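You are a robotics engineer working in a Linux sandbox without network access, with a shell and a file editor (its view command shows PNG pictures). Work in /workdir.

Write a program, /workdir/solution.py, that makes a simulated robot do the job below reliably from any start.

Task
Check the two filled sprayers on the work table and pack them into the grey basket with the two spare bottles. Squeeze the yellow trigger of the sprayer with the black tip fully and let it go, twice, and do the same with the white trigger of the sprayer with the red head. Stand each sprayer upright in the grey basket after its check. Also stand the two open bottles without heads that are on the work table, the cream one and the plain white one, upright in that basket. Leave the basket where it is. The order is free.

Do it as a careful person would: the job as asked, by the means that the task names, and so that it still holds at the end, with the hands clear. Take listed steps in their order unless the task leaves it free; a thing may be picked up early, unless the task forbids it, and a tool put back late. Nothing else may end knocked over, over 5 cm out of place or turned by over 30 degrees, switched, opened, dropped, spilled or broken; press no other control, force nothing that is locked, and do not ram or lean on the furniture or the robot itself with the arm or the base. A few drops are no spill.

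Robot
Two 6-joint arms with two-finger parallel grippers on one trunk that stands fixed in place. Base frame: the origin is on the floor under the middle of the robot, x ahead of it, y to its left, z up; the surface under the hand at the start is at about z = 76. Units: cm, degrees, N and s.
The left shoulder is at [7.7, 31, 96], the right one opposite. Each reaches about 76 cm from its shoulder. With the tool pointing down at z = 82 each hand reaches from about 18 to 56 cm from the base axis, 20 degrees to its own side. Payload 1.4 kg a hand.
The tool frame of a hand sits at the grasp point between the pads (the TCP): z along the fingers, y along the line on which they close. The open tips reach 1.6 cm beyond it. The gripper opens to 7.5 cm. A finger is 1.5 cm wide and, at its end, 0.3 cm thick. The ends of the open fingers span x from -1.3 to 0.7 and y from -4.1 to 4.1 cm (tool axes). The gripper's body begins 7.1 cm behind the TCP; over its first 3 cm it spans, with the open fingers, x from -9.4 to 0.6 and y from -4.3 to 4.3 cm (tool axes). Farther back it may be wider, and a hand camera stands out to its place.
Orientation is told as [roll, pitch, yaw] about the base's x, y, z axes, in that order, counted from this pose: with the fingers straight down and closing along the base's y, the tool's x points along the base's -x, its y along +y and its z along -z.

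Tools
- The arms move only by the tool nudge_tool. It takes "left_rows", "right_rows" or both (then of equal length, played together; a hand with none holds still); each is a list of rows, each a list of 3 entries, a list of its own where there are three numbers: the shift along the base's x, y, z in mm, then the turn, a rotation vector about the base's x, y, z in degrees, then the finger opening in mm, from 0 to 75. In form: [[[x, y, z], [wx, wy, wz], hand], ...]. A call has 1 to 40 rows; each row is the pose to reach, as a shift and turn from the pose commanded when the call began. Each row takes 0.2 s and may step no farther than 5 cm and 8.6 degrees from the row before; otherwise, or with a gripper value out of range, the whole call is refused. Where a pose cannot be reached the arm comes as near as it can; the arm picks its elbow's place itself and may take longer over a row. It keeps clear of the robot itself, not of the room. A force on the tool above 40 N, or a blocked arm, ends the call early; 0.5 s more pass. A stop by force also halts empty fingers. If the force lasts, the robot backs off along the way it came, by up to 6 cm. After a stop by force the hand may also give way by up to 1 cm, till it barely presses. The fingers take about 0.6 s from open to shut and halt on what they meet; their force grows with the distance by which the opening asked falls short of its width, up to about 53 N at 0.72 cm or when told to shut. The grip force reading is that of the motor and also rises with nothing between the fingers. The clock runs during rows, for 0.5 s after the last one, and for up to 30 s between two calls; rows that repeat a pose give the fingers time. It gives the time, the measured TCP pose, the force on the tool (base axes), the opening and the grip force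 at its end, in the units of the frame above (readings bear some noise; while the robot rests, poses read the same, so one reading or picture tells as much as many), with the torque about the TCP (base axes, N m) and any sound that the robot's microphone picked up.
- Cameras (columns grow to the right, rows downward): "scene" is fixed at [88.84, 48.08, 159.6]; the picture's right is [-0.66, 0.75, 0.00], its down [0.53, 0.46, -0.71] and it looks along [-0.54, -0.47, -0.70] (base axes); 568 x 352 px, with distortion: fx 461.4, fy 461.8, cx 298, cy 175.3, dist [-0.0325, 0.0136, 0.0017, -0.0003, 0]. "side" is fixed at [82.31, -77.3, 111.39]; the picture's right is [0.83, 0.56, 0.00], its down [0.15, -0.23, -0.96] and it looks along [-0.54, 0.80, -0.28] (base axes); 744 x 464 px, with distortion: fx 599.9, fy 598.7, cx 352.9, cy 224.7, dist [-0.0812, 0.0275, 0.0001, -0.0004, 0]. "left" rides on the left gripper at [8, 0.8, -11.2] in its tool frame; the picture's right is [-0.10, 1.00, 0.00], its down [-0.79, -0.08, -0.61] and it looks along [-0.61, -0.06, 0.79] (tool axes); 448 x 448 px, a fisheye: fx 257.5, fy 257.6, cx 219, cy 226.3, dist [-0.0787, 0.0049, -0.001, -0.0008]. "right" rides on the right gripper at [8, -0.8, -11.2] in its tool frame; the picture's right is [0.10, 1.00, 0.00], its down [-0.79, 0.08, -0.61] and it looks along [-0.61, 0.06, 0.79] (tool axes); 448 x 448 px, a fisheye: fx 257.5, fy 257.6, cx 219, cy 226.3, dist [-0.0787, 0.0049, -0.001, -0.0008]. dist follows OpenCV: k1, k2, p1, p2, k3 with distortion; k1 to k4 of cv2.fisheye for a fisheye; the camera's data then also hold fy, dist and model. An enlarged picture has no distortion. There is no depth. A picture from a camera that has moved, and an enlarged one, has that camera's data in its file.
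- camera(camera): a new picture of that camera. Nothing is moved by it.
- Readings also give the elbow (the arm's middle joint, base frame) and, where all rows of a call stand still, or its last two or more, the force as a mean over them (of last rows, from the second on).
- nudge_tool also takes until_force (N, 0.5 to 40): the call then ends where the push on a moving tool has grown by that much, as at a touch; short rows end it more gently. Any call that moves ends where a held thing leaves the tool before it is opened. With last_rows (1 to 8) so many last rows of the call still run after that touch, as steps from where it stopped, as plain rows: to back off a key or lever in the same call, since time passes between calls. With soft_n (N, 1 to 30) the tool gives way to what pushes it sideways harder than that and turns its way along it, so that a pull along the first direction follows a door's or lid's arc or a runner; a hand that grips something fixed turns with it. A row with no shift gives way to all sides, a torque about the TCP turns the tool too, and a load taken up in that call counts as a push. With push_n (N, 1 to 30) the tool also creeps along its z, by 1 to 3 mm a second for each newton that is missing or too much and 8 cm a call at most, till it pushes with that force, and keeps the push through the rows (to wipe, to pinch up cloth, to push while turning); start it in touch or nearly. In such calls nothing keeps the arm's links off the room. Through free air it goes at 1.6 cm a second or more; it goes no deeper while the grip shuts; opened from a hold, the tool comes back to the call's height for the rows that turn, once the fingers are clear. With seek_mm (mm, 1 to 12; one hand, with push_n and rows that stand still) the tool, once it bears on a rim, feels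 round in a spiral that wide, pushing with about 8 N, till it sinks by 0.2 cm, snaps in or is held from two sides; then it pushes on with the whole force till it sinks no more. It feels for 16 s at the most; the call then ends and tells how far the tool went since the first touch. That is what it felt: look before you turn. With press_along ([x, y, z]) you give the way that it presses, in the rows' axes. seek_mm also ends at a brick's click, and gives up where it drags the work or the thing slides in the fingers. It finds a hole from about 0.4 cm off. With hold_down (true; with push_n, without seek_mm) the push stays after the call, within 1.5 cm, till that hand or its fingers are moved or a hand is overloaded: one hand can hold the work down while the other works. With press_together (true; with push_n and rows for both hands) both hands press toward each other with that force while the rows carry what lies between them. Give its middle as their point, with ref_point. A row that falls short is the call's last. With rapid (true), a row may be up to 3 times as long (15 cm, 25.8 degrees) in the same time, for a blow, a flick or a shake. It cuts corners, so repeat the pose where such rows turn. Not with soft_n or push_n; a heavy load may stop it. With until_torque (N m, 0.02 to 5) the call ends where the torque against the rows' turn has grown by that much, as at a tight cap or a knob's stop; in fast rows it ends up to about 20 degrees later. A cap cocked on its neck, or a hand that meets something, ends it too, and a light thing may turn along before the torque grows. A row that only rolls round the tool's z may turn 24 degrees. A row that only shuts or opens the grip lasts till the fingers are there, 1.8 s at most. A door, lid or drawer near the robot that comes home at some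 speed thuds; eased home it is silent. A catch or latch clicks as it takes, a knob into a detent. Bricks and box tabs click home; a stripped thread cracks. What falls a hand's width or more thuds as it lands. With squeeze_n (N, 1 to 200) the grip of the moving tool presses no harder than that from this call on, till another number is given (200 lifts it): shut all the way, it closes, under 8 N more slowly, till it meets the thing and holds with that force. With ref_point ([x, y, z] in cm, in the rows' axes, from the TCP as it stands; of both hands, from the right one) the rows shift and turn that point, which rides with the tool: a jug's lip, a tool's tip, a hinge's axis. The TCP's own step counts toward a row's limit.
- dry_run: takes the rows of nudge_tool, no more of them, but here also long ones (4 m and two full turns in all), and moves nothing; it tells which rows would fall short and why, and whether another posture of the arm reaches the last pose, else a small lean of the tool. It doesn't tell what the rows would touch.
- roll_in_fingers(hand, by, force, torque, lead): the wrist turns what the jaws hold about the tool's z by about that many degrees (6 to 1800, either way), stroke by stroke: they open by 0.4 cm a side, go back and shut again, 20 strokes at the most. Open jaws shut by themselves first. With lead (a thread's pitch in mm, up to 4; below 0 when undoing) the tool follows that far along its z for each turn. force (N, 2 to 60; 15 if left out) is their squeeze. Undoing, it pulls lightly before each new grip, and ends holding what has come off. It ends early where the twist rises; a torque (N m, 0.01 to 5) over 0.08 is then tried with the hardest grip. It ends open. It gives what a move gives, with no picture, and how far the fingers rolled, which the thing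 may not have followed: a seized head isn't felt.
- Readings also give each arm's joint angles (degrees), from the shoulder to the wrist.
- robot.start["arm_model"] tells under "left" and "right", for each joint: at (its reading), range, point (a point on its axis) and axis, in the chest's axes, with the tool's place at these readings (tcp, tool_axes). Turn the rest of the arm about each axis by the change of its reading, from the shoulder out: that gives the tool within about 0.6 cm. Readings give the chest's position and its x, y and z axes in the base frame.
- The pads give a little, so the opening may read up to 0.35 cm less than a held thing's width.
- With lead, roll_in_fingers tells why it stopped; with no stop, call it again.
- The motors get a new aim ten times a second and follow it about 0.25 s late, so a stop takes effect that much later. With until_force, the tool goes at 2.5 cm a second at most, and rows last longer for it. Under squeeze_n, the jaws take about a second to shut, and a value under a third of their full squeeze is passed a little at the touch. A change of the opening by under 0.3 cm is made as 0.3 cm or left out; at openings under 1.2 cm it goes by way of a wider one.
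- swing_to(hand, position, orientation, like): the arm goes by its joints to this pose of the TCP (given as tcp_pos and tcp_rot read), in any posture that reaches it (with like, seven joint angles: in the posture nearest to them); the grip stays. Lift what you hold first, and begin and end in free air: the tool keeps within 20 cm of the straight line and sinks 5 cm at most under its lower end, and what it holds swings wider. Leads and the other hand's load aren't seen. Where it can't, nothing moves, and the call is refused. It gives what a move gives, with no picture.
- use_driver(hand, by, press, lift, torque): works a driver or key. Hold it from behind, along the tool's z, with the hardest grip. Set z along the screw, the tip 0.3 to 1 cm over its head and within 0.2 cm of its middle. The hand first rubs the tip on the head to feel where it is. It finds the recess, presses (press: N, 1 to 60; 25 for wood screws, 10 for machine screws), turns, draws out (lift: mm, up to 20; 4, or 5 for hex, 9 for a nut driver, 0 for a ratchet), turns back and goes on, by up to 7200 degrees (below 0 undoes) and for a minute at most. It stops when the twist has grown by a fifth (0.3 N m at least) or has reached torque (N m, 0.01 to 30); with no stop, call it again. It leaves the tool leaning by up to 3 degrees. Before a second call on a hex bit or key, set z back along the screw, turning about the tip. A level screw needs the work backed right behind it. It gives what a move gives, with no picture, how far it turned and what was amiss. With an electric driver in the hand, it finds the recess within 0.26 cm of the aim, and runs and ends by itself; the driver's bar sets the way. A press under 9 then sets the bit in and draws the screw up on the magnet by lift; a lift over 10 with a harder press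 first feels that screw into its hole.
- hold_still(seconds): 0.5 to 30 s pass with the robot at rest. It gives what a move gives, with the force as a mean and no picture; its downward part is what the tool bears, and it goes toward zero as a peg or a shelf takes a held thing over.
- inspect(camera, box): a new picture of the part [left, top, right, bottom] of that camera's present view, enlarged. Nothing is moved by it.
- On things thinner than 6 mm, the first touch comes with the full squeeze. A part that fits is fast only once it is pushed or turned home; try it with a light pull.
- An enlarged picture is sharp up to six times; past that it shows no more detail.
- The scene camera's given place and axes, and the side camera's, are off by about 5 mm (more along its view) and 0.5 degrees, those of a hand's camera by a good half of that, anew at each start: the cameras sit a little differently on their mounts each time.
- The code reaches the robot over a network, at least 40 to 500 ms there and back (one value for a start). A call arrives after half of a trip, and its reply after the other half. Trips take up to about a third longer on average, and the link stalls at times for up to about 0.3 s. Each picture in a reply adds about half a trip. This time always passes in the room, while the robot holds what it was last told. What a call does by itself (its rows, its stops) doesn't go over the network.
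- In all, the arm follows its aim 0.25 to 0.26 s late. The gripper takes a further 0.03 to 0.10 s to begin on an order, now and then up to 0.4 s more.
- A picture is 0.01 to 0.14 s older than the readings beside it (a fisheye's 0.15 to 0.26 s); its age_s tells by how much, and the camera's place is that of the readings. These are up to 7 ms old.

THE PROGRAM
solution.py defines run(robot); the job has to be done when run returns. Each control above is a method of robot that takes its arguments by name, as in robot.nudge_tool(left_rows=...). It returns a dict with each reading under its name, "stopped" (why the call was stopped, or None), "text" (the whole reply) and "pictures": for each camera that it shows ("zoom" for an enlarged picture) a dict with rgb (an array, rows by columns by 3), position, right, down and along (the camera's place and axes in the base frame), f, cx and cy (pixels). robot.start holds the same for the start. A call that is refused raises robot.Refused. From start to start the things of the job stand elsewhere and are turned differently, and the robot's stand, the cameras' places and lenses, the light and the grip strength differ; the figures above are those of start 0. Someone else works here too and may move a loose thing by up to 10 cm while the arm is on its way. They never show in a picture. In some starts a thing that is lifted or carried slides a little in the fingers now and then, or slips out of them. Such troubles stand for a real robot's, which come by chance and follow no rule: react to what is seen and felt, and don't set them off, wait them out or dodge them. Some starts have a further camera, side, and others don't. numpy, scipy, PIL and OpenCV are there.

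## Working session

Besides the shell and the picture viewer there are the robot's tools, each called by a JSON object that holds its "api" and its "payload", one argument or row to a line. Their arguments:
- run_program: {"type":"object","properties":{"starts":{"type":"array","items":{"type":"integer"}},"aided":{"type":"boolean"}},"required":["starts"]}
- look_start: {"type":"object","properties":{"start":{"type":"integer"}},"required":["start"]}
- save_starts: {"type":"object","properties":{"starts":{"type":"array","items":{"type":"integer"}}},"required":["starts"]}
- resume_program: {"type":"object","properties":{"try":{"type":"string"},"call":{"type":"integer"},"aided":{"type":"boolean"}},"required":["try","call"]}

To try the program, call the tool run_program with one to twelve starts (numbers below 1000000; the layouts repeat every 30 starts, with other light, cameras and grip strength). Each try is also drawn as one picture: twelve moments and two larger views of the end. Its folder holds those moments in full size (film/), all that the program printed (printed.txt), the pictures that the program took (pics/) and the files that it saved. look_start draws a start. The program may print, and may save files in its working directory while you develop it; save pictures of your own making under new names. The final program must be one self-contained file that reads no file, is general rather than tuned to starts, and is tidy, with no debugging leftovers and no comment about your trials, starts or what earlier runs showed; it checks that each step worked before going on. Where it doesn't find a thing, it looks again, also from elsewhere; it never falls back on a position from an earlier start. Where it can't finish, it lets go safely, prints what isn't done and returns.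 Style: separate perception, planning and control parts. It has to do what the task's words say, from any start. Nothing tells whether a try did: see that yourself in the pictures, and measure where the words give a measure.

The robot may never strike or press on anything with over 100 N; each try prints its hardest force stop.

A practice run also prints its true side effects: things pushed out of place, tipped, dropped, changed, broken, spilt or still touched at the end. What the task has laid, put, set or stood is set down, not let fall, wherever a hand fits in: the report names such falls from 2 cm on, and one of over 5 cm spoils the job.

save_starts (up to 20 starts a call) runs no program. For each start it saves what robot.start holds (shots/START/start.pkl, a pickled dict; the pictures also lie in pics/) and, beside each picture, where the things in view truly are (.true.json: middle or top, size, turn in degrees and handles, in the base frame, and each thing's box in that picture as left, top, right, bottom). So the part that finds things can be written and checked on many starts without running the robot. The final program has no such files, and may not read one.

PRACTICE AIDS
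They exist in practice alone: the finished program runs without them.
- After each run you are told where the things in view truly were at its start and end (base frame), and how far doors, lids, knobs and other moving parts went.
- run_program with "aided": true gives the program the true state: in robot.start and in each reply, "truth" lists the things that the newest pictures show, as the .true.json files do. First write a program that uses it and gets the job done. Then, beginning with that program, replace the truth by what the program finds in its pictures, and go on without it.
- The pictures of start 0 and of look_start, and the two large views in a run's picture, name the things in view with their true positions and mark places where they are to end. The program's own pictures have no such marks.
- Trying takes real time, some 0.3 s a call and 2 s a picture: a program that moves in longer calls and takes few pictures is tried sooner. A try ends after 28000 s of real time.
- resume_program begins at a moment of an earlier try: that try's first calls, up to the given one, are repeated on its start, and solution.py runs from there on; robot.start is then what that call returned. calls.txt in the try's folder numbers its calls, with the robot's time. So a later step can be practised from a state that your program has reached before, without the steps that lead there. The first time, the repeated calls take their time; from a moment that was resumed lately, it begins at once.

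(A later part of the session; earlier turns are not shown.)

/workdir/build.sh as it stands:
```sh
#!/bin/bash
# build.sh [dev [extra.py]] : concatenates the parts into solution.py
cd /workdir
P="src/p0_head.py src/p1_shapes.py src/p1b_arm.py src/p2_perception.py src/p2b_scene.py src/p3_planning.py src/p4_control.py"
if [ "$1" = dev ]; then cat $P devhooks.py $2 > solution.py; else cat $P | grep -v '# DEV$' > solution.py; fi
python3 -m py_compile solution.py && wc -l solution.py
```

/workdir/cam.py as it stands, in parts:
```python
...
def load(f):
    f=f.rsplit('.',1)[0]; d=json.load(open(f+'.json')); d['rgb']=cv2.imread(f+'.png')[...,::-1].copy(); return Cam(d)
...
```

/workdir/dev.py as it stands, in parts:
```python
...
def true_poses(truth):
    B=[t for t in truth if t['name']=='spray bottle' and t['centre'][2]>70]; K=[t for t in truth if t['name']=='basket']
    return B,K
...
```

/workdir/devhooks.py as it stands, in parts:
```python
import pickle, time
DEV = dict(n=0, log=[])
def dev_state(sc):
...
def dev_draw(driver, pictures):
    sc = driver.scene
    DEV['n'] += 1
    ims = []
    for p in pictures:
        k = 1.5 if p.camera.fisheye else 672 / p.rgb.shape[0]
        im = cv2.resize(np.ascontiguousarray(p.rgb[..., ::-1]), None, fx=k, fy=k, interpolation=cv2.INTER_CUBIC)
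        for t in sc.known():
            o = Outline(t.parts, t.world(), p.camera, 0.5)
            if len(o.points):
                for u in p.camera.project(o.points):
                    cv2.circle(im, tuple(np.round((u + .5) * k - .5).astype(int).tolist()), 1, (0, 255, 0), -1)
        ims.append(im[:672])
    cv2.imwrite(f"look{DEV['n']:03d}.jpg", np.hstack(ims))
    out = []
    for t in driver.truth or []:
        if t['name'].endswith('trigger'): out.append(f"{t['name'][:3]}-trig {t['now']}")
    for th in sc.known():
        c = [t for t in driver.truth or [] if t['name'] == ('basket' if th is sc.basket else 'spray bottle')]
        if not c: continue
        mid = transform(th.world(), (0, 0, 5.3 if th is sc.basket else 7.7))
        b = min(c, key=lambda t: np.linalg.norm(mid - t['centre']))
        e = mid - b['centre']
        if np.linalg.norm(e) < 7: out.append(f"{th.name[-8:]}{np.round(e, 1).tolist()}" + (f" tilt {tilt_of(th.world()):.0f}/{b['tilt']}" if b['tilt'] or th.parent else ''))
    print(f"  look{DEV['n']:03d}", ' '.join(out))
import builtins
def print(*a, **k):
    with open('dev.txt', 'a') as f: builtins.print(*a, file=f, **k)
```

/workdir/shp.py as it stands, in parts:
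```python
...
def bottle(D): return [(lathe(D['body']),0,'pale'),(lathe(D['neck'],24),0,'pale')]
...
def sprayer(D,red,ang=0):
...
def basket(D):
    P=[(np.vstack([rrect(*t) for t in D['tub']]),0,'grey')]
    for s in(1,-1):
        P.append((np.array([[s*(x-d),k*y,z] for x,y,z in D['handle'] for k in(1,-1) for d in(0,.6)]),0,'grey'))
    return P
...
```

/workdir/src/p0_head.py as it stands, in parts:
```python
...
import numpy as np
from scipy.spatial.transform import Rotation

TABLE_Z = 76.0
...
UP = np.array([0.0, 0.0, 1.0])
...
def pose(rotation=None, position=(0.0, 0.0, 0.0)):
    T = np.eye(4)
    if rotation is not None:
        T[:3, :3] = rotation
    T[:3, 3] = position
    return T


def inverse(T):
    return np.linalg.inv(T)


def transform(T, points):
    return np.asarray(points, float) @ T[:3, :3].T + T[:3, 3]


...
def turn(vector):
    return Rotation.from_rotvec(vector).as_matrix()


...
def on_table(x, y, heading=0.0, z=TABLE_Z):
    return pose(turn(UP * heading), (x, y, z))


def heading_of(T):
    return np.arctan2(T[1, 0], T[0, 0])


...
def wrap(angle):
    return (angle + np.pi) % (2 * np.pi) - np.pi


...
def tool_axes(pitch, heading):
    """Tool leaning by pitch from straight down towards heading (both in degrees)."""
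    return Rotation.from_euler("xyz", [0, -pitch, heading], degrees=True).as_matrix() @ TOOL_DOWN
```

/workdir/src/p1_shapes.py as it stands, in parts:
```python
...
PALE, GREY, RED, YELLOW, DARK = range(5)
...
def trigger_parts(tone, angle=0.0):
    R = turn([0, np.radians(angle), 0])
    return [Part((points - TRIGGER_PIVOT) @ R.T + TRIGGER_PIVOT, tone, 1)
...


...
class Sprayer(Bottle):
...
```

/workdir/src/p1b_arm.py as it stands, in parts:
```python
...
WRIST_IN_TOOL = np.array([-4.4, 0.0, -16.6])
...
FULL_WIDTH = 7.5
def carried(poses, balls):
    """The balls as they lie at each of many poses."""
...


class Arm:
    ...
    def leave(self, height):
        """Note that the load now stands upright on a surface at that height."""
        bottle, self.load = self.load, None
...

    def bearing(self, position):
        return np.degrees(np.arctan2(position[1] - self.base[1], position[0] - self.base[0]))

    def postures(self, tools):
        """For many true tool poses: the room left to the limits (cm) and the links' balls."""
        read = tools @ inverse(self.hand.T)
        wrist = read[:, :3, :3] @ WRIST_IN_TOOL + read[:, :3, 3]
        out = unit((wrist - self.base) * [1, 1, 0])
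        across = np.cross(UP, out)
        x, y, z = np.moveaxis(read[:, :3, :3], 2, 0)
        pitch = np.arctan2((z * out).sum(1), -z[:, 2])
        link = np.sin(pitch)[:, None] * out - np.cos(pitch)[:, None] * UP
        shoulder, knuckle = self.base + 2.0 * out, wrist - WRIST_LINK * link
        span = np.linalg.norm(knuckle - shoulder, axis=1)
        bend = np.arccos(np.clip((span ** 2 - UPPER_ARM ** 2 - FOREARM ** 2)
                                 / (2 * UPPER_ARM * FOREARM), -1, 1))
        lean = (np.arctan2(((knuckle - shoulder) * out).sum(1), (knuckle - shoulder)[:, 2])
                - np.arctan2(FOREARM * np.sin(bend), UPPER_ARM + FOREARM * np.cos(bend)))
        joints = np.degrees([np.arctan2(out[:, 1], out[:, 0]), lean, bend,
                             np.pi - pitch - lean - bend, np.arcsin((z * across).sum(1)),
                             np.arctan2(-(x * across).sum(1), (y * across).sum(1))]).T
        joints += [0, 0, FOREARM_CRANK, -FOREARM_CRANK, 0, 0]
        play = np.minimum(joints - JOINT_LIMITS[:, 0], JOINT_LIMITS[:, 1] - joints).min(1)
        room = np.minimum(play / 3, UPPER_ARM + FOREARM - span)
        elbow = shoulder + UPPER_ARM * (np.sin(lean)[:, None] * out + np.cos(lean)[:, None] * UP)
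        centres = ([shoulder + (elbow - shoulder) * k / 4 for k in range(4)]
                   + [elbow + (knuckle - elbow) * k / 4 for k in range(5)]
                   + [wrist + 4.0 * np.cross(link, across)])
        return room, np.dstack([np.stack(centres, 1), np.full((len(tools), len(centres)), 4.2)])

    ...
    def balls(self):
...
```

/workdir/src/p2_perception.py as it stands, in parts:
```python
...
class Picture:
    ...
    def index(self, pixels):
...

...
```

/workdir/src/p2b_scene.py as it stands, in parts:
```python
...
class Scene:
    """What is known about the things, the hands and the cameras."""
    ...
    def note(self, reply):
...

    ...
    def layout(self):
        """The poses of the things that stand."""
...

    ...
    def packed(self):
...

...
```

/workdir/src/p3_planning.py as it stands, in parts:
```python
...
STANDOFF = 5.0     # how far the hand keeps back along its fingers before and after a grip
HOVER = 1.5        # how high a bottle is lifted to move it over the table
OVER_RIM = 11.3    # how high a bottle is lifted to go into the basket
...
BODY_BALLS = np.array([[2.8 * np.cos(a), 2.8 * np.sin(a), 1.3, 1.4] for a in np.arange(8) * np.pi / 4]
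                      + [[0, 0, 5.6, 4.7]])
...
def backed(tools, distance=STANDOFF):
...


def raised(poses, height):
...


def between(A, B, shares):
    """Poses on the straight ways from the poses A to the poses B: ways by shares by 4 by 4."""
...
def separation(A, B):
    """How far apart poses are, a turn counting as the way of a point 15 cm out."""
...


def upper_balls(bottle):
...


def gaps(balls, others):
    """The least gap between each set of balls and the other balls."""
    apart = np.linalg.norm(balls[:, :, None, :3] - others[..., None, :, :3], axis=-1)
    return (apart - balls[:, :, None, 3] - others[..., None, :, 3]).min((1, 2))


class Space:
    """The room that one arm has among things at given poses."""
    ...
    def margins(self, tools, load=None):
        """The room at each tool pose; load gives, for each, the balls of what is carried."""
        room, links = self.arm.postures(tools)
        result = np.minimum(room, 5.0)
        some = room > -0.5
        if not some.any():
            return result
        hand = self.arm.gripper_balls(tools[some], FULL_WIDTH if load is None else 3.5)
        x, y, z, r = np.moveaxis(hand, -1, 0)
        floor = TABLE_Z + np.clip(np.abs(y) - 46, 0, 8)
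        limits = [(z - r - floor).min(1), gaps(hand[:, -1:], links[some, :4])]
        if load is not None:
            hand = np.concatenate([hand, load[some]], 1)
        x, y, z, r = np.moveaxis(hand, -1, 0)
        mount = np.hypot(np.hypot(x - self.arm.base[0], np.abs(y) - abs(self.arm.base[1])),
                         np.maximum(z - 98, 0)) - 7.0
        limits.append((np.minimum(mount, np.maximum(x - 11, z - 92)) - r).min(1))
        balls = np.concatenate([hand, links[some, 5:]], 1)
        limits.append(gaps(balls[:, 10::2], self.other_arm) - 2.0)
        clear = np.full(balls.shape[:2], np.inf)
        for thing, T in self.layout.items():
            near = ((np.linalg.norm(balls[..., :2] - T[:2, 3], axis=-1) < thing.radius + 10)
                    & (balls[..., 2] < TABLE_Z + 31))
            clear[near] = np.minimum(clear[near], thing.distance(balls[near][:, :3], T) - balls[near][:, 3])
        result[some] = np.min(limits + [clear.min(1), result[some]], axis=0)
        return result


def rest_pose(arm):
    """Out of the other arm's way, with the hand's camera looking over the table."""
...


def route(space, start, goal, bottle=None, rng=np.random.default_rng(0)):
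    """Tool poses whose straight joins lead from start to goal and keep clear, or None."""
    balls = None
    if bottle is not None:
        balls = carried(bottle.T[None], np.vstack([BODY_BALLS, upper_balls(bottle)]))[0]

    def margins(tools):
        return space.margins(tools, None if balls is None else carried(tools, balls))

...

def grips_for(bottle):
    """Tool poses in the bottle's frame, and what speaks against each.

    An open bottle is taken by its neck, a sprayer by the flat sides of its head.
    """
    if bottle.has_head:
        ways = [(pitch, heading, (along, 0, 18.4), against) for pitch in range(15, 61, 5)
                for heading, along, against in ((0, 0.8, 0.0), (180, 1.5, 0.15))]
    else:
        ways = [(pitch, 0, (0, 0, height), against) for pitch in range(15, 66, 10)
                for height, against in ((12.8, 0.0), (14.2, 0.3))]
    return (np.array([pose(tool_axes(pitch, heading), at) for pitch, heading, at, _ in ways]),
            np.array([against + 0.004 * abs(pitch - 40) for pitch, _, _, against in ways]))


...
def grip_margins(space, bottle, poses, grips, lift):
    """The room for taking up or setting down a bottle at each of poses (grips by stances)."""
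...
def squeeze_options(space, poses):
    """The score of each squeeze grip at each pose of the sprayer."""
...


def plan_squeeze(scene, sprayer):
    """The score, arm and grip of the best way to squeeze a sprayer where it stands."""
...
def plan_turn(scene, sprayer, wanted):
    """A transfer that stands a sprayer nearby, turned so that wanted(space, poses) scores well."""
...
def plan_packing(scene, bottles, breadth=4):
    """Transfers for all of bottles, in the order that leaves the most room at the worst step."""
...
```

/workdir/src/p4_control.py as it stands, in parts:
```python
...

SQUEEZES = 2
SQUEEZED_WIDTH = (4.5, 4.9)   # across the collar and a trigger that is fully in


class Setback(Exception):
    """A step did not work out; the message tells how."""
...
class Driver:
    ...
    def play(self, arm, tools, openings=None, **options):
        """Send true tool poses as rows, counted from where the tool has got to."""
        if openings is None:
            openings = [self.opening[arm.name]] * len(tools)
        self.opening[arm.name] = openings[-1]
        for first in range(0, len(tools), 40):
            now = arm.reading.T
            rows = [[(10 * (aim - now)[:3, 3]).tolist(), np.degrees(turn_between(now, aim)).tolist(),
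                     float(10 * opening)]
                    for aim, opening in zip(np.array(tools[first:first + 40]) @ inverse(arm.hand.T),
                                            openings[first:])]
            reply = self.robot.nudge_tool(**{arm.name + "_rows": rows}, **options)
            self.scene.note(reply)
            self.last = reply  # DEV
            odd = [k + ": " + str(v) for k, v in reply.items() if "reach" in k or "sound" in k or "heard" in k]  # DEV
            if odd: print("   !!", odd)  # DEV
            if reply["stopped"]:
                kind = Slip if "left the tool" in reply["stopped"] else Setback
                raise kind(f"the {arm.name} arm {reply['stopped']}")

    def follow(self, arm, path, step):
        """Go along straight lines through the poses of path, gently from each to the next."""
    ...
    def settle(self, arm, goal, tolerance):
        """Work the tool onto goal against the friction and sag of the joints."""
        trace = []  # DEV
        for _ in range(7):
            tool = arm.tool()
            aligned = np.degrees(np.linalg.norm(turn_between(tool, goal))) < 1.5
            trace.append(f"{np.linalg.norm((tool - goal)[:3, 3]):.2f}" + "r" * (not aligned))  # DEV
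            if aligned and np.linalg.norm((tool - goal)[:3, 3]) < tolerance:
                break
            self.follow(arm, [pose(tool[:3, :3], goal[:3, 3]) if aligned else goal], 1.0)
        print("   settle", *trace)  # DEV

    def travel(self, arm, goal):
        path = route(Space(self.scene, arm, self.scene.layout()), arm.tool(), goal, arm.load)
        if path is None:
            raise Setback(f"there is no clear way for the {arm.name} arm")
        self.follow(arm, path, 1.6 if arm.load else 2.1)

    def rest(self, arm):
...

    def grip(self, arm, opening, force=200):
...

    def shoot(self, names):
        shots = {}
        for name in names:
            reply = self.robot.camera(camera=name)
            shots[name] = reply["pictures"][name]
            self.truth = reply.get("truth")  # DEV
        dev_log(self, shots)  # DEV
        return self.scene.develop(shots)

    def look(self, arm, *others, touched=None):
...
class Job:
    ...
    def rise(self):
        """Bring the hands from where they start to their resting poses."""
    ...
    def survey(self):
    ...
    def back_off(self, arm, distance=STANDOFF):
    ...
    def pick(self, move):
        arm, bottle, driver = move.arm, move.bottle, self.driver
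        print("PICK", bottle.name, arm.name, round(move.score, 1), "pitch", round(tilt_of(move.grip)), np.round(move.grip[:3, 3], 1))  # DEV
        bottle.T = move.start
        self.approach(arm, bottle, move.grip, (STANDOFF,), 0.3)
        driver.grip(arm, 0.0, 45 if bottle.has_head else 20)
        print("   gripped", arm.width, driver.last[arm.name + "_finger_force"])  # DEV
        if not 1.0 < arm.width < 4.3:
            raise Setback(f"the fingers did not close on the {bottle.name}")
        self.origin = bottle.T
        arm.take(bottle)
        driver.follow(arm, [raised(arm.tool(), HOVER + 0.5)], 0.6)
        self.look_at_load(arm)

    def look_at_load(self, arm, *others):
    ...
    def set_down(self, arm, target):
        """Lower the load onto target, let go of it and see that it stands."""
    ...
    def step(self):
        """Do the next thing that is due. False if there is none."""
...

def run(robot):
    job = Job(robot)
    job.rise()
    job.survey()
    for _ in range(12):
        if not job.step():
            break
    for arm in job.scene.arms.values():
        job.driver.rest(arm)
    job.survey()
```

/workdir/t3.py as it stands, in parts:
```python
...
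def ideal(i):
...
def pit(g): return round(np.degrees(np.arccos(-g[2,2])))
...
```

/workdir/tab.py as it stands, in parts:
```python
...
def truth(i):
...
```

View /workdir/runs/011_start1/film.png

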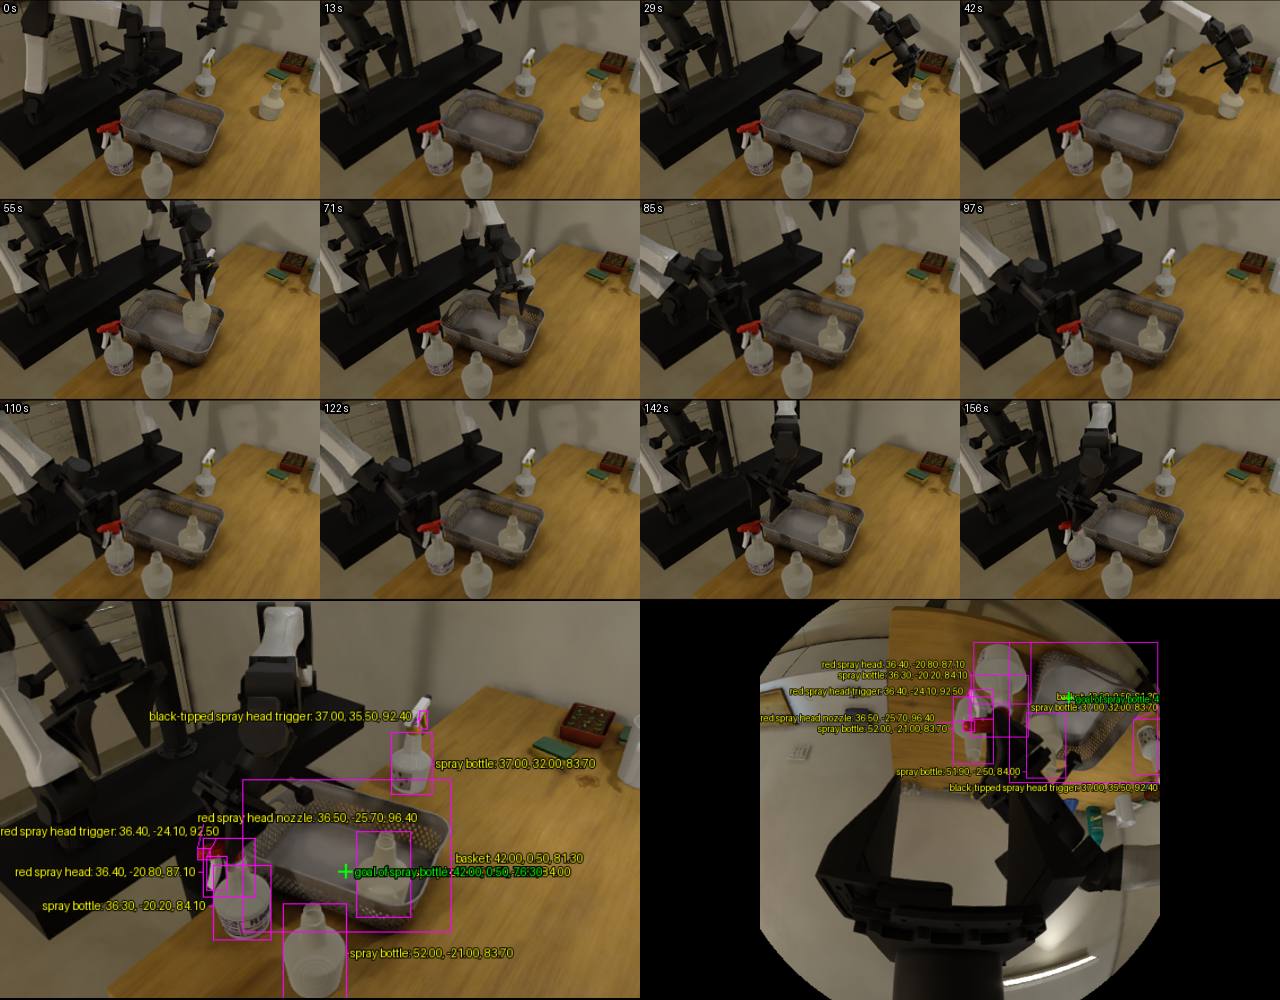

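```bash
cd /workdir && cat > t7.py <<'E'
from t3 import *
sc=ideal(1)
s=sc.sprayers[0]
grips,against=grips_for(s)
for x in (27,32,37,42,47,52):
  for y in (-17,-22,-27,-32,-38):
    s.T=on_table(x,y,-np.pi/2); out=[]
    for name,sel in (('right',grips[:,0,2]<0),('left',grips[:,0,2]>0)):
        arm=sc.arms[name]; sp=Space(sc,arm,{},s)
        for lift in (HOVER,OVER_RIM):
            sco=grip_margins(sp,s,np.tile(s.T,(len(grips),1,1,1)),grips,lift)[:,0]
            ok=[pit(g) for g,v,k in zip(grips,sco,sel) if k and v>0.9]
            out.append(f"{name[0]} {lift}: {sco[sel].max():5.1f} {(str(min(ok))+'-'+str(max(ok))) if ok else '':6}")
    print(x,y,' | '.join(out))
E
python3 t7.py
```

```text
27 -17 r 1.5:   1.7 15-55  | r 11.3:   1.5 25-50  | l 1.5:   1.8 35-60  | l 11.3:   1.8 55-60 
27 -22 r 1.5:   1.7 15-40  | r 11.3:  -0.8        | l 1.5:   1.7 50-60  | l 11.3:  -2.0       
27 -27 r 1.5:   1.6 15-25  | r 11.3:  -2.2        | l 1.5:   0.7        | l 11.3:  -1.7       
27 -32 r 1.5:   1.0 15-15  | r 11.3:  -3.3        | l 1.5:  -1.3        | l 11.3:  -1.6       
27 -38 r 1.5:  -0.0        | r 11.3:  -4.3        | l 1.5:  -2.8        | l 11.3:  -6.5       
32 -17 r 1.5:   1.7 15-60  | r 11.3:   1.5 30-55  | l 1.5:   1.7 35-60  | l 11.3:   1.7 55-60 
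32 -22 r 1.5:   1.7 15-45  | r 11.3:  -0.7        | l 1.5:   1.7 45-60  | l 11.3:  -1.5       
32 -27 r 1.5:   1.6 15-30  | r 11.3:  -1.9        | l 1.5:   1.7 55-60  | l 11.3:  -1.7       
32 -32 r 1.5:   1.5 15-20  | r 11.3:  -2.8        | l 1.5:  -0.1        | l 11.3:  -3.5       
32 -38 r 1.5:   0.7        | r 11.3:  -4.0        | l 1.5:  -4.8        | l 11.3:  -8.3       
37 -17 r 1.5:   1.7 15-60  | r 11.3:   1.1 40-55  | l 1.5:   1.7 40-60  | l 11.3:   1.7 55-60 
37 -22 r 1.5:   1.7 15-45  | r 11.3:  -1.3        | l 1.5:   1.7 50-60  | l 11.3:   1.0 60-60 
37 -27 r 1.5:   1.6 15-30  | r 11.3:  -2.3        | l 1.5:   1.5 60-60  | l 11.3:  -2.2       
37 -32 r 1.5:   1.4 15-20  | r 11.3:  -3.2        | l 1.5:  -2.1        | l 11.3:  -5.8       
37 -38 r 1.5:   0.5        | r 11.3:  -4.5        | l 1.5:  -7.0        | l 11.3: -10.4       
42 -17 r 1.5:   1.7 15-60  | r 11.3:   0.0        | l 1.5:   1.6 50-60  | l 11.3:   1.0 60-60 
42 -22 r 1.5:   1.7 15-45  | r 11.3:  -2.8        | l 1.5:   1.6 60-60  | l 11.3:  -1.7       
42 -27 r 1.5:   1.4 15-20  | r 11.3:  -3.8        | l 1.5:  -1.1        | l 11.3:  -5.0       
42 -32 r 1.5:   0.6        | r 11.3:  -4.8        | l 1.5:  -4.9        | l 11.3:  -8.4       
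42 -38 r 1.5:  -0.5        | r 11.3:  -6.4        | l 1.5:  -9.6        | l 11.3: -12.8       
47 -17 r 1.5:   1.6 25-55  | r 11.3:  -2.5        | l 1.5:   1.5 60-60  | l 11.3:  -2.2       
47 -22 r 1.5:   0.3        | r 11.3:  -6.5        | l 1.5:  -1.1        | l 11.3:  -5.0       
47 -27 r 1.5:  -0.4        | r 11.3:  -9.7        | l 1.5:  -4.4        | l 11.3:  -8.0       
47 -32 r 1.5:  -0.0        | r 11.3: -10.2        | l 1.5:  -7.9        | l 11.3: -11.3       
47 -38 r 1.5:  -0.6        | r 11.3: -10.6        | l 1.5: -12.4        | l 11.3: -15.5       
52 -17 r 1.5:  -0.6        | r 11.3:  -6.9        | l 1.5:  -2.0        | l 11.3:  -5.9       
52 -22 r 1.5:  -0.0        | r 11.3:  -8.0        | l 1.5:  -4.8        | l 11.3:  -8.4       
52 -27 r 1.5:  -1.2        | r 11.3:  -8.6        | l 1.5:  -7.8        | l 11.3: -11.3       
52 -32 r 1.5:  -2.2        | r 11.3:  -9.1        | l 1.5: -11.2        | l 11.3: -14.4       
52 -38 r 1.5:  -5.6        | r 11.3:  -9.5        | l 1.5: -15.4        | l 11.3: -18.5       
```

```bash
cd /workdir && cat > t8.py <<'E'
from dev import *
from scipy.spatial import ConvexHull, cKDTree
rng=np.random.default_rng(0)
def surf(P,d=0.12):
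    h=ConvexHull(P,qhull_options='QJ'); out=[]
    for s in h.simplices:
        a,b,c=P[s]; n=int(np.linalg.norm(np.cross(b-a,c-a))/2/d/d)+3
        u=rng.random((n,2)); f=u.sum(1)>1; u[f]=1-u[f]; out.append(a+u[:,:1]*(b-a)+u[:,1:]*(c-a))
    return np.vstack(out+[P])
s=Sprayer('a',RED,GREY,RED)
trees={'body':cKDTree(surf(s.parts[0].points)),'neck':cKDTree(surf(s.parts[1].points)),'head':cKDTree(np.vstack([surf(p.points) for p in s.fixed_parts[2:]])),'trig':cKDTree(np.vstack([surf(p.points) for p in trigger_parts(RED)]))}
def hand(width):
    out=[]
    for side in ([(.7,1.6),(-.4,1.6),(-2,0),(-4.3,-2),(.7,-2)],[(.7,-2),(-4.3,-2),(-6.5,-3),(.7,-3)],[(.7,-3),(-6.5,-3),(-9.7,-3.7),(-9.7,-5.9),(.7,-5.9)]):
        P=np.array([[x,y,z] for x,z in side for y in (0,np.interp(-z,[-1.6,1.3,2.35,3.3,6],[.3,.8,1.2,1.55,1.7]))]); P=surf(P,0.2)+[0,width/2,0]; out+=[P,P*[1,-1,1]]
    out.append(surf(np.array([[x,y,z] for x in (.8,-9.4) for y in (-4.5,4.5) for z in (-6.,-10.5)]),0.3))
    out.append(surf(np.array([[x,y,z] for x in (6,10.5) for y in (-2.5,2.5) for z in (-10.,-14.5)]),0.3))
    out.append(surf(np.array([[x,y,z] for x in (0,8) for y in (-1,1) for z in (-11.5,-13.5)]),0.3))
    return np.vstack(out)
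if __name__=='__main__':
  for w in (5.8,6.5,7.5):
    H=hand(w); H=H[H[:,0]>-7]
    for p in (25,30,35,45,55,65):
      line=[]
      for z,skew in ((11.3,0),(12,0),(12,15),(12,30),(12,-20)):
        G=pose(tool_axes(p,90-skew),(0,0,z)); P=np.vstack([transform(backed(G,b),H) for b in (0,1,2.5)])
        line.append(f'z{z} s{skew}: '+' '.join(f'{k[0]}{min(t.query(P,distance_upper_bound=2.5)[0].min(),2.5):.1f}' for k,t in trees.items()))
      print(w,p,' | '.join(line))
E
time python3 t8.py
```

```text
5.8 25 z11.3 s0: b0.7 n0.8 h0.0 t0.0 | z12 s0: b1.2 n0.9 h0.0 t0.0 | z12 s15: b1.2 n0.9 h0.0 t0.0 | z12 s30: b1.2 n0.9 h0.0 t0.0 | z12 s-20: b1.2 n0.9 h0.0 t0.0
5.8 30 z11.3 s0: b0.7 n0.9 h0.0 t0.0 | z12 s0: b1.2 n0.9 h0.0 t0.0 | z12 s15: b1.2 n0.9 h0.0 t0.0 | z12 s30: b1.2 n0.9 h0.0 t0.0 | z12 s-20: b1.2 n0.9 h0.0 t0.0
5.8 35 z11.3 s0: b0.7 n0.9 h0.0 t0.0 | z12 s0: b1.2 n0.9 h0.0 t0.0 | z12 s15: b1.2 n0.9 h0.0 t0.0 | z12 s30: b1.2 n0.9 h0.0 t0.0 | z12 s-20: b1.2 n0.9 h0.0 t0.0
5.8 45 z11.3 s0: b0.8 n0.9 h0.0 t0.0 | z12 s0: b1.3 n1.0 h0.0 t0.0 | z12 s15: b1.3 n1.0 h0.0 t0.0 | z12 s30: b1.3 n1.0 h0.0 t0.0 | z12 s-20: b1.3 n1.0 h0.0 t0.0
5.8 55 z11.3 s0: b0.9 n0.9 h0.0 t0.0 | z12 s0: b1.5 n1.0 h0.0 t0.0 | z12 s15: b1.4 n1.0 h0.0 t0.0 | z12 s30: b1.4 n1.0 h0.0 t0.0 | z12 s-20: b1.4 n1.0 h0.0 t0.0
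5.8 65 z11.3 s0: b1.1 n0.9 h0.0 t0.0 | z12 s0: b1.6 n1.0 h0.0 t0.0 | z12 s15: b1.6 n1.0 h0.0 t0.0 | z12 s30: b1.6 n1.0 h0.0 t0.6 | z12 s-20: b1.6 n1.0 h0.0 t0.0
6.5 25 z11.3 s0: b0.9 n1.2 h0.0 t0.0 | z12 s0: b1.4 n1.2 h0.0 t0.0 | z12 s15: b1.4 n1.2 h0.0 t0.0 | z12 s30: b1.4 n1.2 h0.0 t0.0 | z12 s-20: b1.4 n1.3 h0.0 t0.0
6.5 30 z11.3 s0: b0.9 n1.2 h0.0 t0.0 | z12 s0: b1.4 n1.3 h0.0 t0.0 | z12 s15: b1.4 n1.3 h0.0 t0.0 | z12 s30: b1.4 n1.3 h0.0 t0.0 | z12 s-20: b1.4 n1.3 h0.0 t0.0
6.5 35 z11.3 s0: b0.9 n1.2 h0.0 t0.0 | z12 s0: b1.4 n1.3 h0.0 t0.0 | z12 s15: b1.4 n1.3 h0.0 t0.0 | z12 s30: b1.4 n1.3 h0.0 t0.0 | z12 s-20: b1.4 n1.3 h0.0 t0.0
6.5 45 z11.3 s0: b1.0 n1.3 h0.0 t0.0 | z12 s0: b1.5 n1.3 h0.0 t0.0 | z12 s15: b1.5 n1.3 h0.0 t0.0 | z12 s30: b1.5 n1.3 h0.0 t0.0 | z12 s-20: b1.5 n1.3 h0.0 t0.0
6.5 55 z11.3 s0: b1.2 n1.3 h0.0 t0.0 | z12 s0: b1.7 n1.3 h0.0 t0.0 | z12 s15: b1.7 n1.3 h0.0 t0.0 | z12 s30: b1.7 n1.3 h0.0 t0.1 | z12 s-20: b1.7 n1.3 h0.0 t0.0
6.5 65 z11.3 s0: b1.4 n1.3 h0.0 t0.0 | z12 s0: b1.9 n1.3 h0.0 t0.0 | z12 s15: b1.9 n1.3 h0.0 t0.0 | z12 s30: b1.9 n1.3 h0.0 t0.6 | z12 s-20: b1.9 n1.3 h0.0 t0.0
7.5 25 z11.3 s0: b1.2 n1.7 h0.0 t0.0 | z12 s0: b1.8 n1.7 h0.0 t0.0 | z12 s15: b1.8 n1.7 h0.0 t0.0 | z12 s30: b1.8 n1.7 h0.0 t0.0 | z12 s-20: b1.7 n1.8 h0.0 t0.0
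7.5 30 z11.3 s0: b1.3 n1.7 h0.0 t0.0 | z12 s0: b1.8 n1.7 h0.0 t0.0 | z12 s15: b1.8 n1.7 h0.0 t0.0 | z12 s30: b1.8 n1.8 h0.0 t0.0 | z12 s-20: b1.8 n1.8 h0.0 t0.0
7.5 35 z11.3 s0: b1.3 n1.7 h0.0 t0.0 | z12 s0: b1.8 n1.8 h0.0 t0.0 | z12 s15: b1.8 n1.8 h0.0 t0.0 | z12 s30: b1.8 n1.8 h0.0 t0.0 | z12 s-20: b1.8 n1.8 h0.0 t0.0
7.5 45 z11.3 s0: b1.4 n1.7 h0.0 t0.0 | z12 s0: b1.9 n1.8 h0.0 t0.0 | z12 s15: b1.9 n1.8 h0.0 t0.0 | z12 s30: b1.9 n1.8 h0.0 t0.0 | z12 s-20: b1.9 n1.8 h0.0 t0.0
7.5 55 z11.3 s0: b1.5 n1.8 h0.0 t0.0 | z12 s0: b2.0 n1.8 h0.0 t0.0 | z12 s15: b2.0 n1.8 h0.0 t0.0 | z12 s30: b2.0 n1.8 h0.0 t0.3 | z12 s-20: b2.0 n1.8 h0.0 t0.0
7.5 65 z11.3 s0: b1.7 n1.8 h0.0 t0.0 | z12 s0: b2.2 n1.8 h0.0 t0.0 | z12 s15: b2.2 n1.8 h0.0 t0.0 | z12 s30: b2.2 n1.8 h0.2 t0.7 | z12 s-20: b2.2 n1.8 h0.0 t0.0
real	0m8.953s
user	0m8.416s
sys	0m0.108s
```

```bash
cd /workdir && cp -r src src_bak1 && python3 - <<'E'
import re
p='src/p3_planning.py'; s=open(p).read()
a=s.index('def route(space'); b=s.index('def grips_for')
new='''def route(space, start, goal, load=None, rng=np.random.default_rng(0)):
    """Tool poses whose straight joins lead from start to goal and keep clear, or None.

    load gives the balls of what is carried, in tool axes.
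    """
    def margins(tools):
        return space.margins(tools, None if load is None else carried(tools, load))

    ends = margins(np.array([start, goal])) - 0.3

    def crowding(A, B, steps):
        """How much each straight way falls short of the room wanted; infinite if it is barred."""
        tools = between(A, B, np.linspace(0, 1, steps)).reshape(-1, 4, 4)
        possible = np.minimum(ends[0] + 0.12 * separation(tools, start),
                              ends[1] + 0.12 * separation(tools, goal))
        room = margins(tools)
        lack = np.maximum(np.minimum(possible, 3.0) - room, 0)
        return np.where(room < np.minimum(possible, 0.5), np.inf, lack ** 2).reshape(-1, steps).mean(1)

    def cheapest(poses, first, second, steps):
        A, B = poses[first], poses[second]
        costs = np.full((len(poses), len(poses)), np.inf)
        costs[first, second] = 2.0 + (separation(A, B) + 0.1) * (1 + 4 * crowding(A, B, steps))
        previous = dijkstra(costs, directed=False, indices=0, return_predecessors=True)[1]
        chain = [len(poses) - 1]
        while chain[-1] > 0:
            chain.append(previous[chain[-1]])
        return poses[chain[::-1]] if chain[-1] == 0 else None

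    if crowding(start[None], goal[None], 50)[0] < 0.01:
        return [goal]
    for count in (250, 700):
        vias = detours(start, goal, load is None, rng, 4 * count)
        poses = np.concatenate([[start], vias[margins(vias) > 0.8][:count], [goal]])
        linked = np.argsort(np.argsort(separation(poses[:, None], poses), axis=1), axis=1) <= 9
        linked[0] = linked[-1] = True
        path = cheapest(poses, *np.nonzero(np.triu(linked | linked.T, 1)), 8)
        if path is not None:
            path = cheapest(path, *np.triu_indices(len(path), 1), 50)
        if path is not None:
            return path[1:]
    return None


def detours(start, goal, may_lean, rng, count):
    """Random poses around the way from start to goal; a carried bottle stays upright in them."""
    places, vias = (between(start[None], goal[None], np.clip(rng.uniform(-0.3, 1.3, count), 0, 1))[0]
                    for _ in range(2))
    size = rng.uniform(0.1, 1, (count, 1))
    vias[:, :3, 3] = places[:, :3, 3] + rng.uniform([-16, -16, -8], [16, 16, 20], (count, 3)) * size
    if not may_lean:
        vias[:, 2, 3] = np.maximum(vias[:, 2, 3], min(start[2, 3], goal[2, 3]))
    turns = turn(rng.uniform(-1.2, 1.2, (count, 1)) * size * UP)
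    if may_lean:
        turns = turns @ turn(rng.uniform(-0.6, 0.6, (count, 1)) * size * vias[:, :3, 1])
    vias[:, :3, :3] = turns @ vias[:, :3, :3]
    return vias


'''
s=s[:a]+new+s[b:]
s=s.replace('''def gaps(balls''','''def load_balls(bottle, T):
    """The balls of a bottle that has the pose T in the tool's frame."""
    return carried(T[None], np.vstack([BODY_BALLS, upper_balls(bottle)]))[0]


def gaps(balls''')
s=s.replace("room, links = self.arm.postures(tools)","room, links = self.arm.postures(tools, 0.5 if load is None else 1.5)")
s=s.replace("HOVER = 1.5 ","HOVER = 2.2 ")
s=s.replace("for pitch in range(15, 61, 5)","for pitch in range(5, 76, 5)")
open(p,'w').write(s)
p='src/p1b_arm.py'; s=open(p).read()
s=s.replace('''    def postures(self, tools):
        """For many true tool poses: the room left to the limits (cm) and the links' balls."""
        read = tools @ inverse(self.hand.T)
        wrist = read[:, :3, :3] @ WRIST_IN_TOOL + read[:, :3, 3]
''','''    def postures(self, tools, sag=0.0):
        """For many true tool poses: the room left to the limits (cm) and the links' balls.

        sag is how much higher the arm has to be sent to hold such a pose.
        """
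        read = tools @ inverse(self.hand.T)
        wrist = read[:, :3, :3] @ WRIST_IN_TOOL + read[:, :3, 3] + sag * UP
''')
open(p,'w').write(s)
p='src/p0_head.py'; s=open(p).read()
s=s.replace("from scipy.spatial.transform","from scipy.sparse.csgraph import dijkstra\nfrom scipy.spatial.transform")
open(p,'w').write(s)
E
cat > t3.py <<'E'
from dev import *
from tab import truth
def ideal(i):
    s=pickle.load(open(f'shots/{i}/start.pkl','rb')); sc=Scene(s); B,K=true_poses(truth(i))
    sc.basket.T=on_table(*K[0]['centre'][:2],np.radians(K[0]['yaw']))
    R=sorted([b for b in B if b['centre'][1]<0],key=lambda b:b['centre'][0]); L=sorted([b for b in B if b['centre'][1]>0],key=lambda b:b['centre'][0])
    for t,b in zip(sc.bottles,[R[0],L[0],R[1],L[1]]): t.T=on_table(*b['centre'][:2],np.radians(b['yaw']+180))
    for t in sc.things: t.found=True
    for a in sc.arms.values(): a.reading.T=rest_pose(a)
    return sc
def pit(g): return round(np.degrees(np.arccos(-g[2,2])))
def show(t):
    tool=t.target@t.grip
    return f"{t.arm.name[0]}{'S' if t.bottle.has_head else 'b'}{'' if not t.bottle.has_head else 't' if t.grip[0,2]>0 else 'n'} p{pit(t.grip)} {t.score:.1f}{'*' if t.start is None else ''}"
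def way(sc,t,lift):
    if t.start is None: return ''
    sp=Space(sc,t.arm,sc.layout(),t.bottle); load=load_balls(t.bottle,inverse(t.grip)); a=raised(t.start,HOVER)@t.grip
    t0=time.time(); p=route(sp,a,raised(t.target,lift)@t.grip,load)
    if p is None: return ' NOROUTE'
    p=np.array([a]+list(p)); T=between(p[:-1],p[1:],np.linspace(0,1,30)).reshape(-1,4,4)
    return f'[{len(p)-1} {sp.margins(T,carried(T,load)).min():.1f}]'
if __name__=='__main__':
  for i in range(int(sys.argv[1]),int(sys.argv[2])):
    sc=ideal(i); t0=time.time(); out=[]
    for s in sc.sprayers:
        score,arm,g=plan_squeeze(sc,s); out.append(f'{s.T[0,3]:.0f},{s.T[1,3]:.0f} {score:.1f}p{pit(g)}')
        if score<1.0:
            t=plan_turn(sc,s,lambda space,P:squeeze_options(space,P).max(1)); out.append('(turn '+show(t)+way(sc,t,HOVER)+f' {np.degrees(wrap(heading_of(t.target)-heading_of(s.T))):.0f} +{t.target[0,3]-s.T[0,3]:.0f})'); s.T=t.target
    plan=plan_packing(sc,sc.bottles); o=[]
    for t in plan: o.append(show(t)+way(sc,t,OVER_RIM)); t.bottle.T=t.target
    print(i,' '.join(out),f'| B{sc.basket.T[0,3]:.0f} |',', '.join(o),f'{time.time()-t0:.0f}s',flush=True)
E
(OMP_NUM_THREADS=1 python3 t3.py 0 15 > /tmp/a.txt & OMP_NUM_THREADS=1 python3 t3.py 15 30 > /tmp/b.txt; wait); cat /tmp/a.txt /tmp/b.txt
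```

```text
0 37,-32 1.8p68 37,22 1.7p68 | B57 | lb p45 1.8[2 2.8], rb p55 1.7[2 2.7], lSt p75 1.4[2 1.5], rSt p55 1.6[2 2.9] 3s
1 37,-22 1.7p68 37,32 1.8p68 | B42 | lb p45 1.8[2 2.7], rb p35 1.7[3 2.8], lSt p55 1.6[3 1.8], lSt p25 1.6[2 2.6] 3s
2 32,-22 0.0p68 (turn rSn p40 1.5[1 2.5] 0 +3) 32,32 -1.4p68 (turn lSt p25 1.5[1 3.8] -15 +3) | B35 | rb p45 1.8[2 2.6], lSt p40 1.7[3 2.9], lb p35 1.9[2 2.7], lSt p50 1.6[5 2.2] 4s
3 37,-27 1.8p68 37,27 1.8p68 | B55 | rb p35 1.8[3 1.7], lb p55 1.7[2 2.4], lSt p65 1.5[3 1.9], rSt p65 1.5[2 2.7] 2s
4 32,-27 -1.9p68 (turn rSt p10 1.4[1 3.5] 30 +0) 32,27 -1.9p68 (turn lSt p10 1.4[1 3.6] -15 +3) | B46 | lb p35 1.8[2 2.6], rSt p45 1.7[2 2.6], rb p35 1.9[2 2.6], lSt p35 1.6[2 3.5] 3s
5 32,-32 -1.4p68 (turn rSt p25 1.5[1 3.8] 30 +0) 32,22 0.1p68 (turn lSn p40 1.5[1 4.8] 0 +3) | B44 | lb p35 1.9[2 2.5], rSt p40 1.8[2 2.7], rb p35 2.0[2 2.7], rSt p50 1.6[2 2.0] 3s
6 32,-27 -1.9p68 (turn rSt p10 1.4[1 3.6] 15 +3) 32,27 -1.9p68 (turn lSt p10 1.4[1 3.6] -15 +3) | B51 | lb p45 1.8[2 2.2], rb p45 1.8[2 3.1], lSt p35 1.6[2 2.4], rSt p35 1.6[2 3.6] 3s
7 37,-32 1.8p68 37,22 1.7p68 | B52 | rb p35 1.7[2 2.2], rSt p60 1.6[2 2.7], lb p45 1.8[2 2.8], rSt p25 1.6[3 2.7] 3s
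8 37,-27 1.8p68 37,27 1.8p68 | B43 | lb p45 1.8[3 3.2], rb p25 1.8[2 2.7], lSt p65 1.5[5 1.4], rSt p65 1.5[2 2.8] 3s
9 32,-32 -1.4p68 (turn rSt p25 1.5[1 2.7] 15 +3) 32,22 0.0p68 (turn lSn p40 1.5[1 4.4] 0 +3) | B38 | lb p35 1.9[2 2.8], rSt p40 1.7[2 2.7], rb p35 2.0[2 3.0], rSt p50 1.6[3 2.2] 3s
10 32,-32 -1.4p68 (turn rSt p25 1.5[1 3.8] 15 +3) 32,22 0.0p68 (turn lSn p40 1.5[1 4.4] 0 +3) | B44 | rb p35 1.9[2 2.5], lb p35 1.8[2 2.6], rSt p40 1.7[2 3.0], rSt p50 1.6[3 2.2] 3s
11 37,-27 1.8p68 37,27 1.8p68 | B52 | lb p45 1.8[3 2.6], rb p45 1.7[2 1.7], lSt p65 1.5[2 2.6], rSt p65 1.5[3 2.8] 3s
12 42,-27 2.0p72 42,27 2.0p72 | B57 | rb p35 1.7[2 2.6], lb p55 1.7[2 2.2], rSt p75 1.4[3 2.8], lSt p75 1.4[2 2.4] 2s
13 42,-27 2.0p72 42,27 2.0p72 | B54 | rb p65 1.7[3 3.0], lb p45 1.8[2 2.9], rSt p75 1.4[2 2.8], lSt p70 1.0[2 1.4] 2s
14 37,-27 1.8p68 37,27 1.8p68 | B58 | rb p65 1.6[2 2.4], lSt p65 1.5[2 2.8], rSt p65 1.5[2 2.8], lb p35 1.8[2 2.5] 2s
15 37,-22 1.7p68 37,32 1.8p68 | B51 | lb p45 1.8[2 2.6], lSt p55 1.6[3 2.0], rb p35 1.9[2 2.7], rSt p75 1.4[2 1.9] 3s
16 37,-22 1.7p68 37,32 1.8p68 | B57 | rb p45 1.7[4 2.3], lb p55 1.7[2 2.2], lSt p55 1.6[2 2.5], rSt p75 1.4[3 1.9] 2s
17 37,-27 1.8p68 37,27 1.8p68 | B42 | lb p35 1.8[2 2.6], rb p35 1.8[2 2.8], rSt p65 1.5[2 2.8], lSt p65 1.5[2 2.6] 3s
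18 37,-27 1.8p68 37,27 1.8p68 | B52 | lb p55 1.7[2 3.3], rb p45 1.7[2 2.8], lSt p65 1.5[3 2.7], rSt p65 1.5[2 2.2] 3s
19 32,-27 -1.9p68 (turn rSt p10 1.4[1 3.6] 15 +3) 32,27 -1.9p68 (turn lSt p10 1.4[1 3.6] -15 +3) | B52 | rb p45 1.8[2 1.9], rSt p60 1.6[2 3.5], rSt p35 1.6[2 2.6], lb p35 1.9[2 2.4] 3s
20 37,-27 1.8p68 37,27 1.8p68 | B55 | lb p65 1.6[2 2.8], rSt p65 1.5[2 2.8], lSt p65 1.5[2 1.9], rb p35 1.9[2 2.6] 3s
21 42,-22 1.9p72 42,32 2.0p72 | B62 | lb p65 1.5[2 3.0], rb p55 1.7[2 3.1], lSt p75 1.2[4 1.6], lSt p50 0.7* 2s
22 32,-22 0.0p68 (turn rSn p40 1.5[1 4.4] 0 +3) 32,32 -1.4p68 (turn lSt p25 1.5[1 3.8] -15 +3) | B40 | lb p35 1.8[2 3.0], rb p35 1.8[2 2.4], lSt p40 1.7[2 3.1], lSt p50 1.6[2 1.5] 3s
23 37,-27 1.8p68 37,27 1.8p68 | B47 | lb p45 1.8[3 1.8], rb p35 1.8[2 2.9], rSt p65 1.5[2 2.6], lSt p65 1.5[2 2.6] 3s
24 42,-27 2.0p72 42,27 2.0p72 | B48 | rb p45 1.7[3 2.5], lb p35 1.7[2 2.1], rSt p75 1.4[4 2.7], lSt p70 1.0[3 1.4] 3s
25 32,-27 -1.9p68 (turn rSt p10 1.4[1 3.6] 15 +3) 32,27 -1.9p68 (turn lSt p10 1.4[1 3.6] -15 +3) | B40 | rb p35 1.9[2 2.4], lb p25 1.8[2 2.7], rSt p35 1.6[2 2.9], lSt p35 1.6[2 3.0] 3s
26 37,-27 1.8p68 37,27 1.8p68 | B54 | rb p35 1.8[2 2.8], lb p45 1.8[2 3.2], rSt p65 1.5[5 2.8], lSt p65 1.5[3 2.7] 3s
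27 37,-32 1.8p68 37,22 1.7p68 | B45 | lb p45 1.8[2 2.1], rb p35 1.8[2 2.7], rSt p55 1.6[2 2.9], rSt p25 1.6[2 2.5] 3s
28 32,-27 -1.9p68 (turn rSt p10 1.4[1 3.3] 15 +3) 32,27 -1.9p68 (turn lSt p10 1.4[1 3.6] -15 +3) | B35 | lb p35 1.8[2 2.4], rSt p35 1.6[4 2.7], rb p35 2.0[2 2.7], lSt p35 1.6[2 2.7] 3s
29 32,-27 -1.9p68 (turn rSt p10 1.4[1 3.6] 15 +3) 32,27 -1.9p68 (turn lSt p10 1.4[1 3.6] -15 +3) | B47 | lb p45 1.8[2 2.8], rb p35 1.9[2 3.0], lSt p35 1.6[2 2.9], rSt p35 1.6[2 3.0] 3s
```

```bash
cd /workdir && python3 - <<'E'
p='src/p4_control.py'; s=open(p).read()
s=s.replace('''            reply = self.robot.nudge_tool(**{arm.name + "_rows": rows}, **options)
            self.scene.note(reply)
''','''            try:
                reply = self.robot.nudge_tool(**{arm.name + "_rows": rows}, **options)
            except self.robot.Refused as refusal:
                raise Setback(f"a move of the {arm.name} arm was refused: {refusal}") from refusal
            self.scene.note(reply)
            DEV["calls"] += 1; arm.sag = getattr(arm, "sag", 0) + (now[:3, 3] + np.array(rows[-1][0]) / 10 - arm.reading.T[:3, 3])  # DEV
''')
s=s.replace('''print("   settle", *trace)  # DEV''','''print("   settle", *trace, "sag", np.round(arm.sag, 1))  # DEV''')
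s=s.replace('''        path = route(Space(self.scene, arm, self.scene.layout()), arm.tool(), goal, arm.load)
''','''        load = None if arm.load is None else load_balls(arm.load, arm.load.T)
        path = route(Space(self.scene, arm, self.scene.layout()), arm.tool(), goal, load)
''')
s=s.replace('''            self.truth = reply.get("truth")  # DEV''','''            self.truth = reply.get("truth"); DEV["calls"] += 1  # DEV''')
s=s.replace('''        driver.follow(arm, [raised(arm.tool(), HOVER + 0.5)], 0.6)
        self.look_at_load(arm)
''','''        hover = raised(arm.tool(), HOVER)
        driver.follow(arm, [hover], 0.6)
        driver.settle(arm, hover, 0.7)
        self.look_at_load(arm)
''')
a=s.index('def run(robot)')
s=s[:a].rstrip()+'''

    def put_back(self, arm):
        """Stand the load where it was taken from."""
        self.driver.travel(arm, raised(self.origin, HOVER) @ inverse(arm.load.T))
        self.look_at_load(arm)
        self.set_down(arm, self.origin)

    def clear_hands(self):
        """Put down what is held, let go of everything and bring both hands to rest."""
        for arm in self.scene.arms.values():
            if arm.load is not None:
                self.driver.play(arm, [arm.tool()] * 3)
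                if arm.width < 0.8:
                    arm.lose()
                else:
                    self.put_back(arm)
            if arm.width < FULL_WIDTH - 0.3:
                self.driver.grip(arm, FULL_WIDTH)
            if Space(self.scene, arm, self.scene.layout()).margins(arm.tool()[None])[0] < 0.5:
                self.back_off(arm)
            self.driver.rest(arm)

    def undone(self):
        scene = self.scene
        return ([f"the {thing.name} was not found" for thing in scene.things if not thing.found]
                + [f"the {sprayer.name} is not checked" for sprayer in scene.sprayers
                   if sprayer.squeezes < SQUEEZES]
                + [f"the {bottle.name} is not in the basket" for bottle in scene.bottles
                   if bottle not in scene.packed()])

    def work(self):
        self.rise()
        for _ in range(ROUNDS):
            try:
                self.clear_hands()
                self.survey()
                if not self.undone():
                    return
                for _ in range(STEPS):
                    if not self.step():
                        break
            except Setback as setback:
                print(f"Setback: {setback}.")


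def run(robot):
    job = Job(robot)
    job.work()
    print("Not done: " + "; ".join(job.undone()) + "." if job.undone() else "The job is done.")
'''
s=s.replace("SQUEEZES = 2\n","SQUEEZES = 2\nROUNDS = 4    # how often the work is taken up anew\nSTEPS = 12    # the most steps in a round\n")
open(p,'w').write(s)
p='src/p1b_arm.py'; s=open(p).read()
s=s.replace('''    def bearing(self''','''    def lose(self):
        """Note that the load has gone from the hand."""
        bottle = self.load
        self.leave(TABLE_Z)
        bottle.found = False

    def bearing(self''')
open(p,'w').write(s)
p='devhooks.py'; s=open(p).read()
s=s.replace("DEV = dict(n=0, log=[])","DEV = dict(n=0, log=[], calls=0)")
s=s.replace("""print(f"  look{DEV['n']:03d}", ' '.join(out))""","""print(f"  look{DEV['n']:03d} c{DEV['calls']}", ' '.join(out))""")
s=s.replace("""if t['name'].endswith('trigger'): out""","""if t['name'].endswith('trigger') and t['now'] > 0.5: out""")
s=s.replace("""if np.linalg.norm(e) < 7: out""","""if (np.linalg.norm(e) > 0.55 or th.parent or b['tilt'] > 1) and np.linalg.norm(e) < 15: out""")
s=s.replace("""    with open('dev.txt', 'a') as f: builtins.print(*a, file=f, **k)""","""    with open('dev.txt', 'a') as f: builtins.print(*a, file=f, **k)
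    if a and str(a[0]).startswith(('Setback', 'Not done', 'The job')): builtins.print(*a, **k)""")
open(p,'w').write(s)
E
cat > lg.sh <<'E'
#!/bin/bash
cut -c1-${2:-170} runs/$1/dev.txt | grep -v "^ [-0-9]" | grep -v "^$" | grep -v "^  look[0-9]* c[0-9]* *$"
E
chmod +x lg.sh; ./build.sh dev
```

```text
1719 solution.py
```

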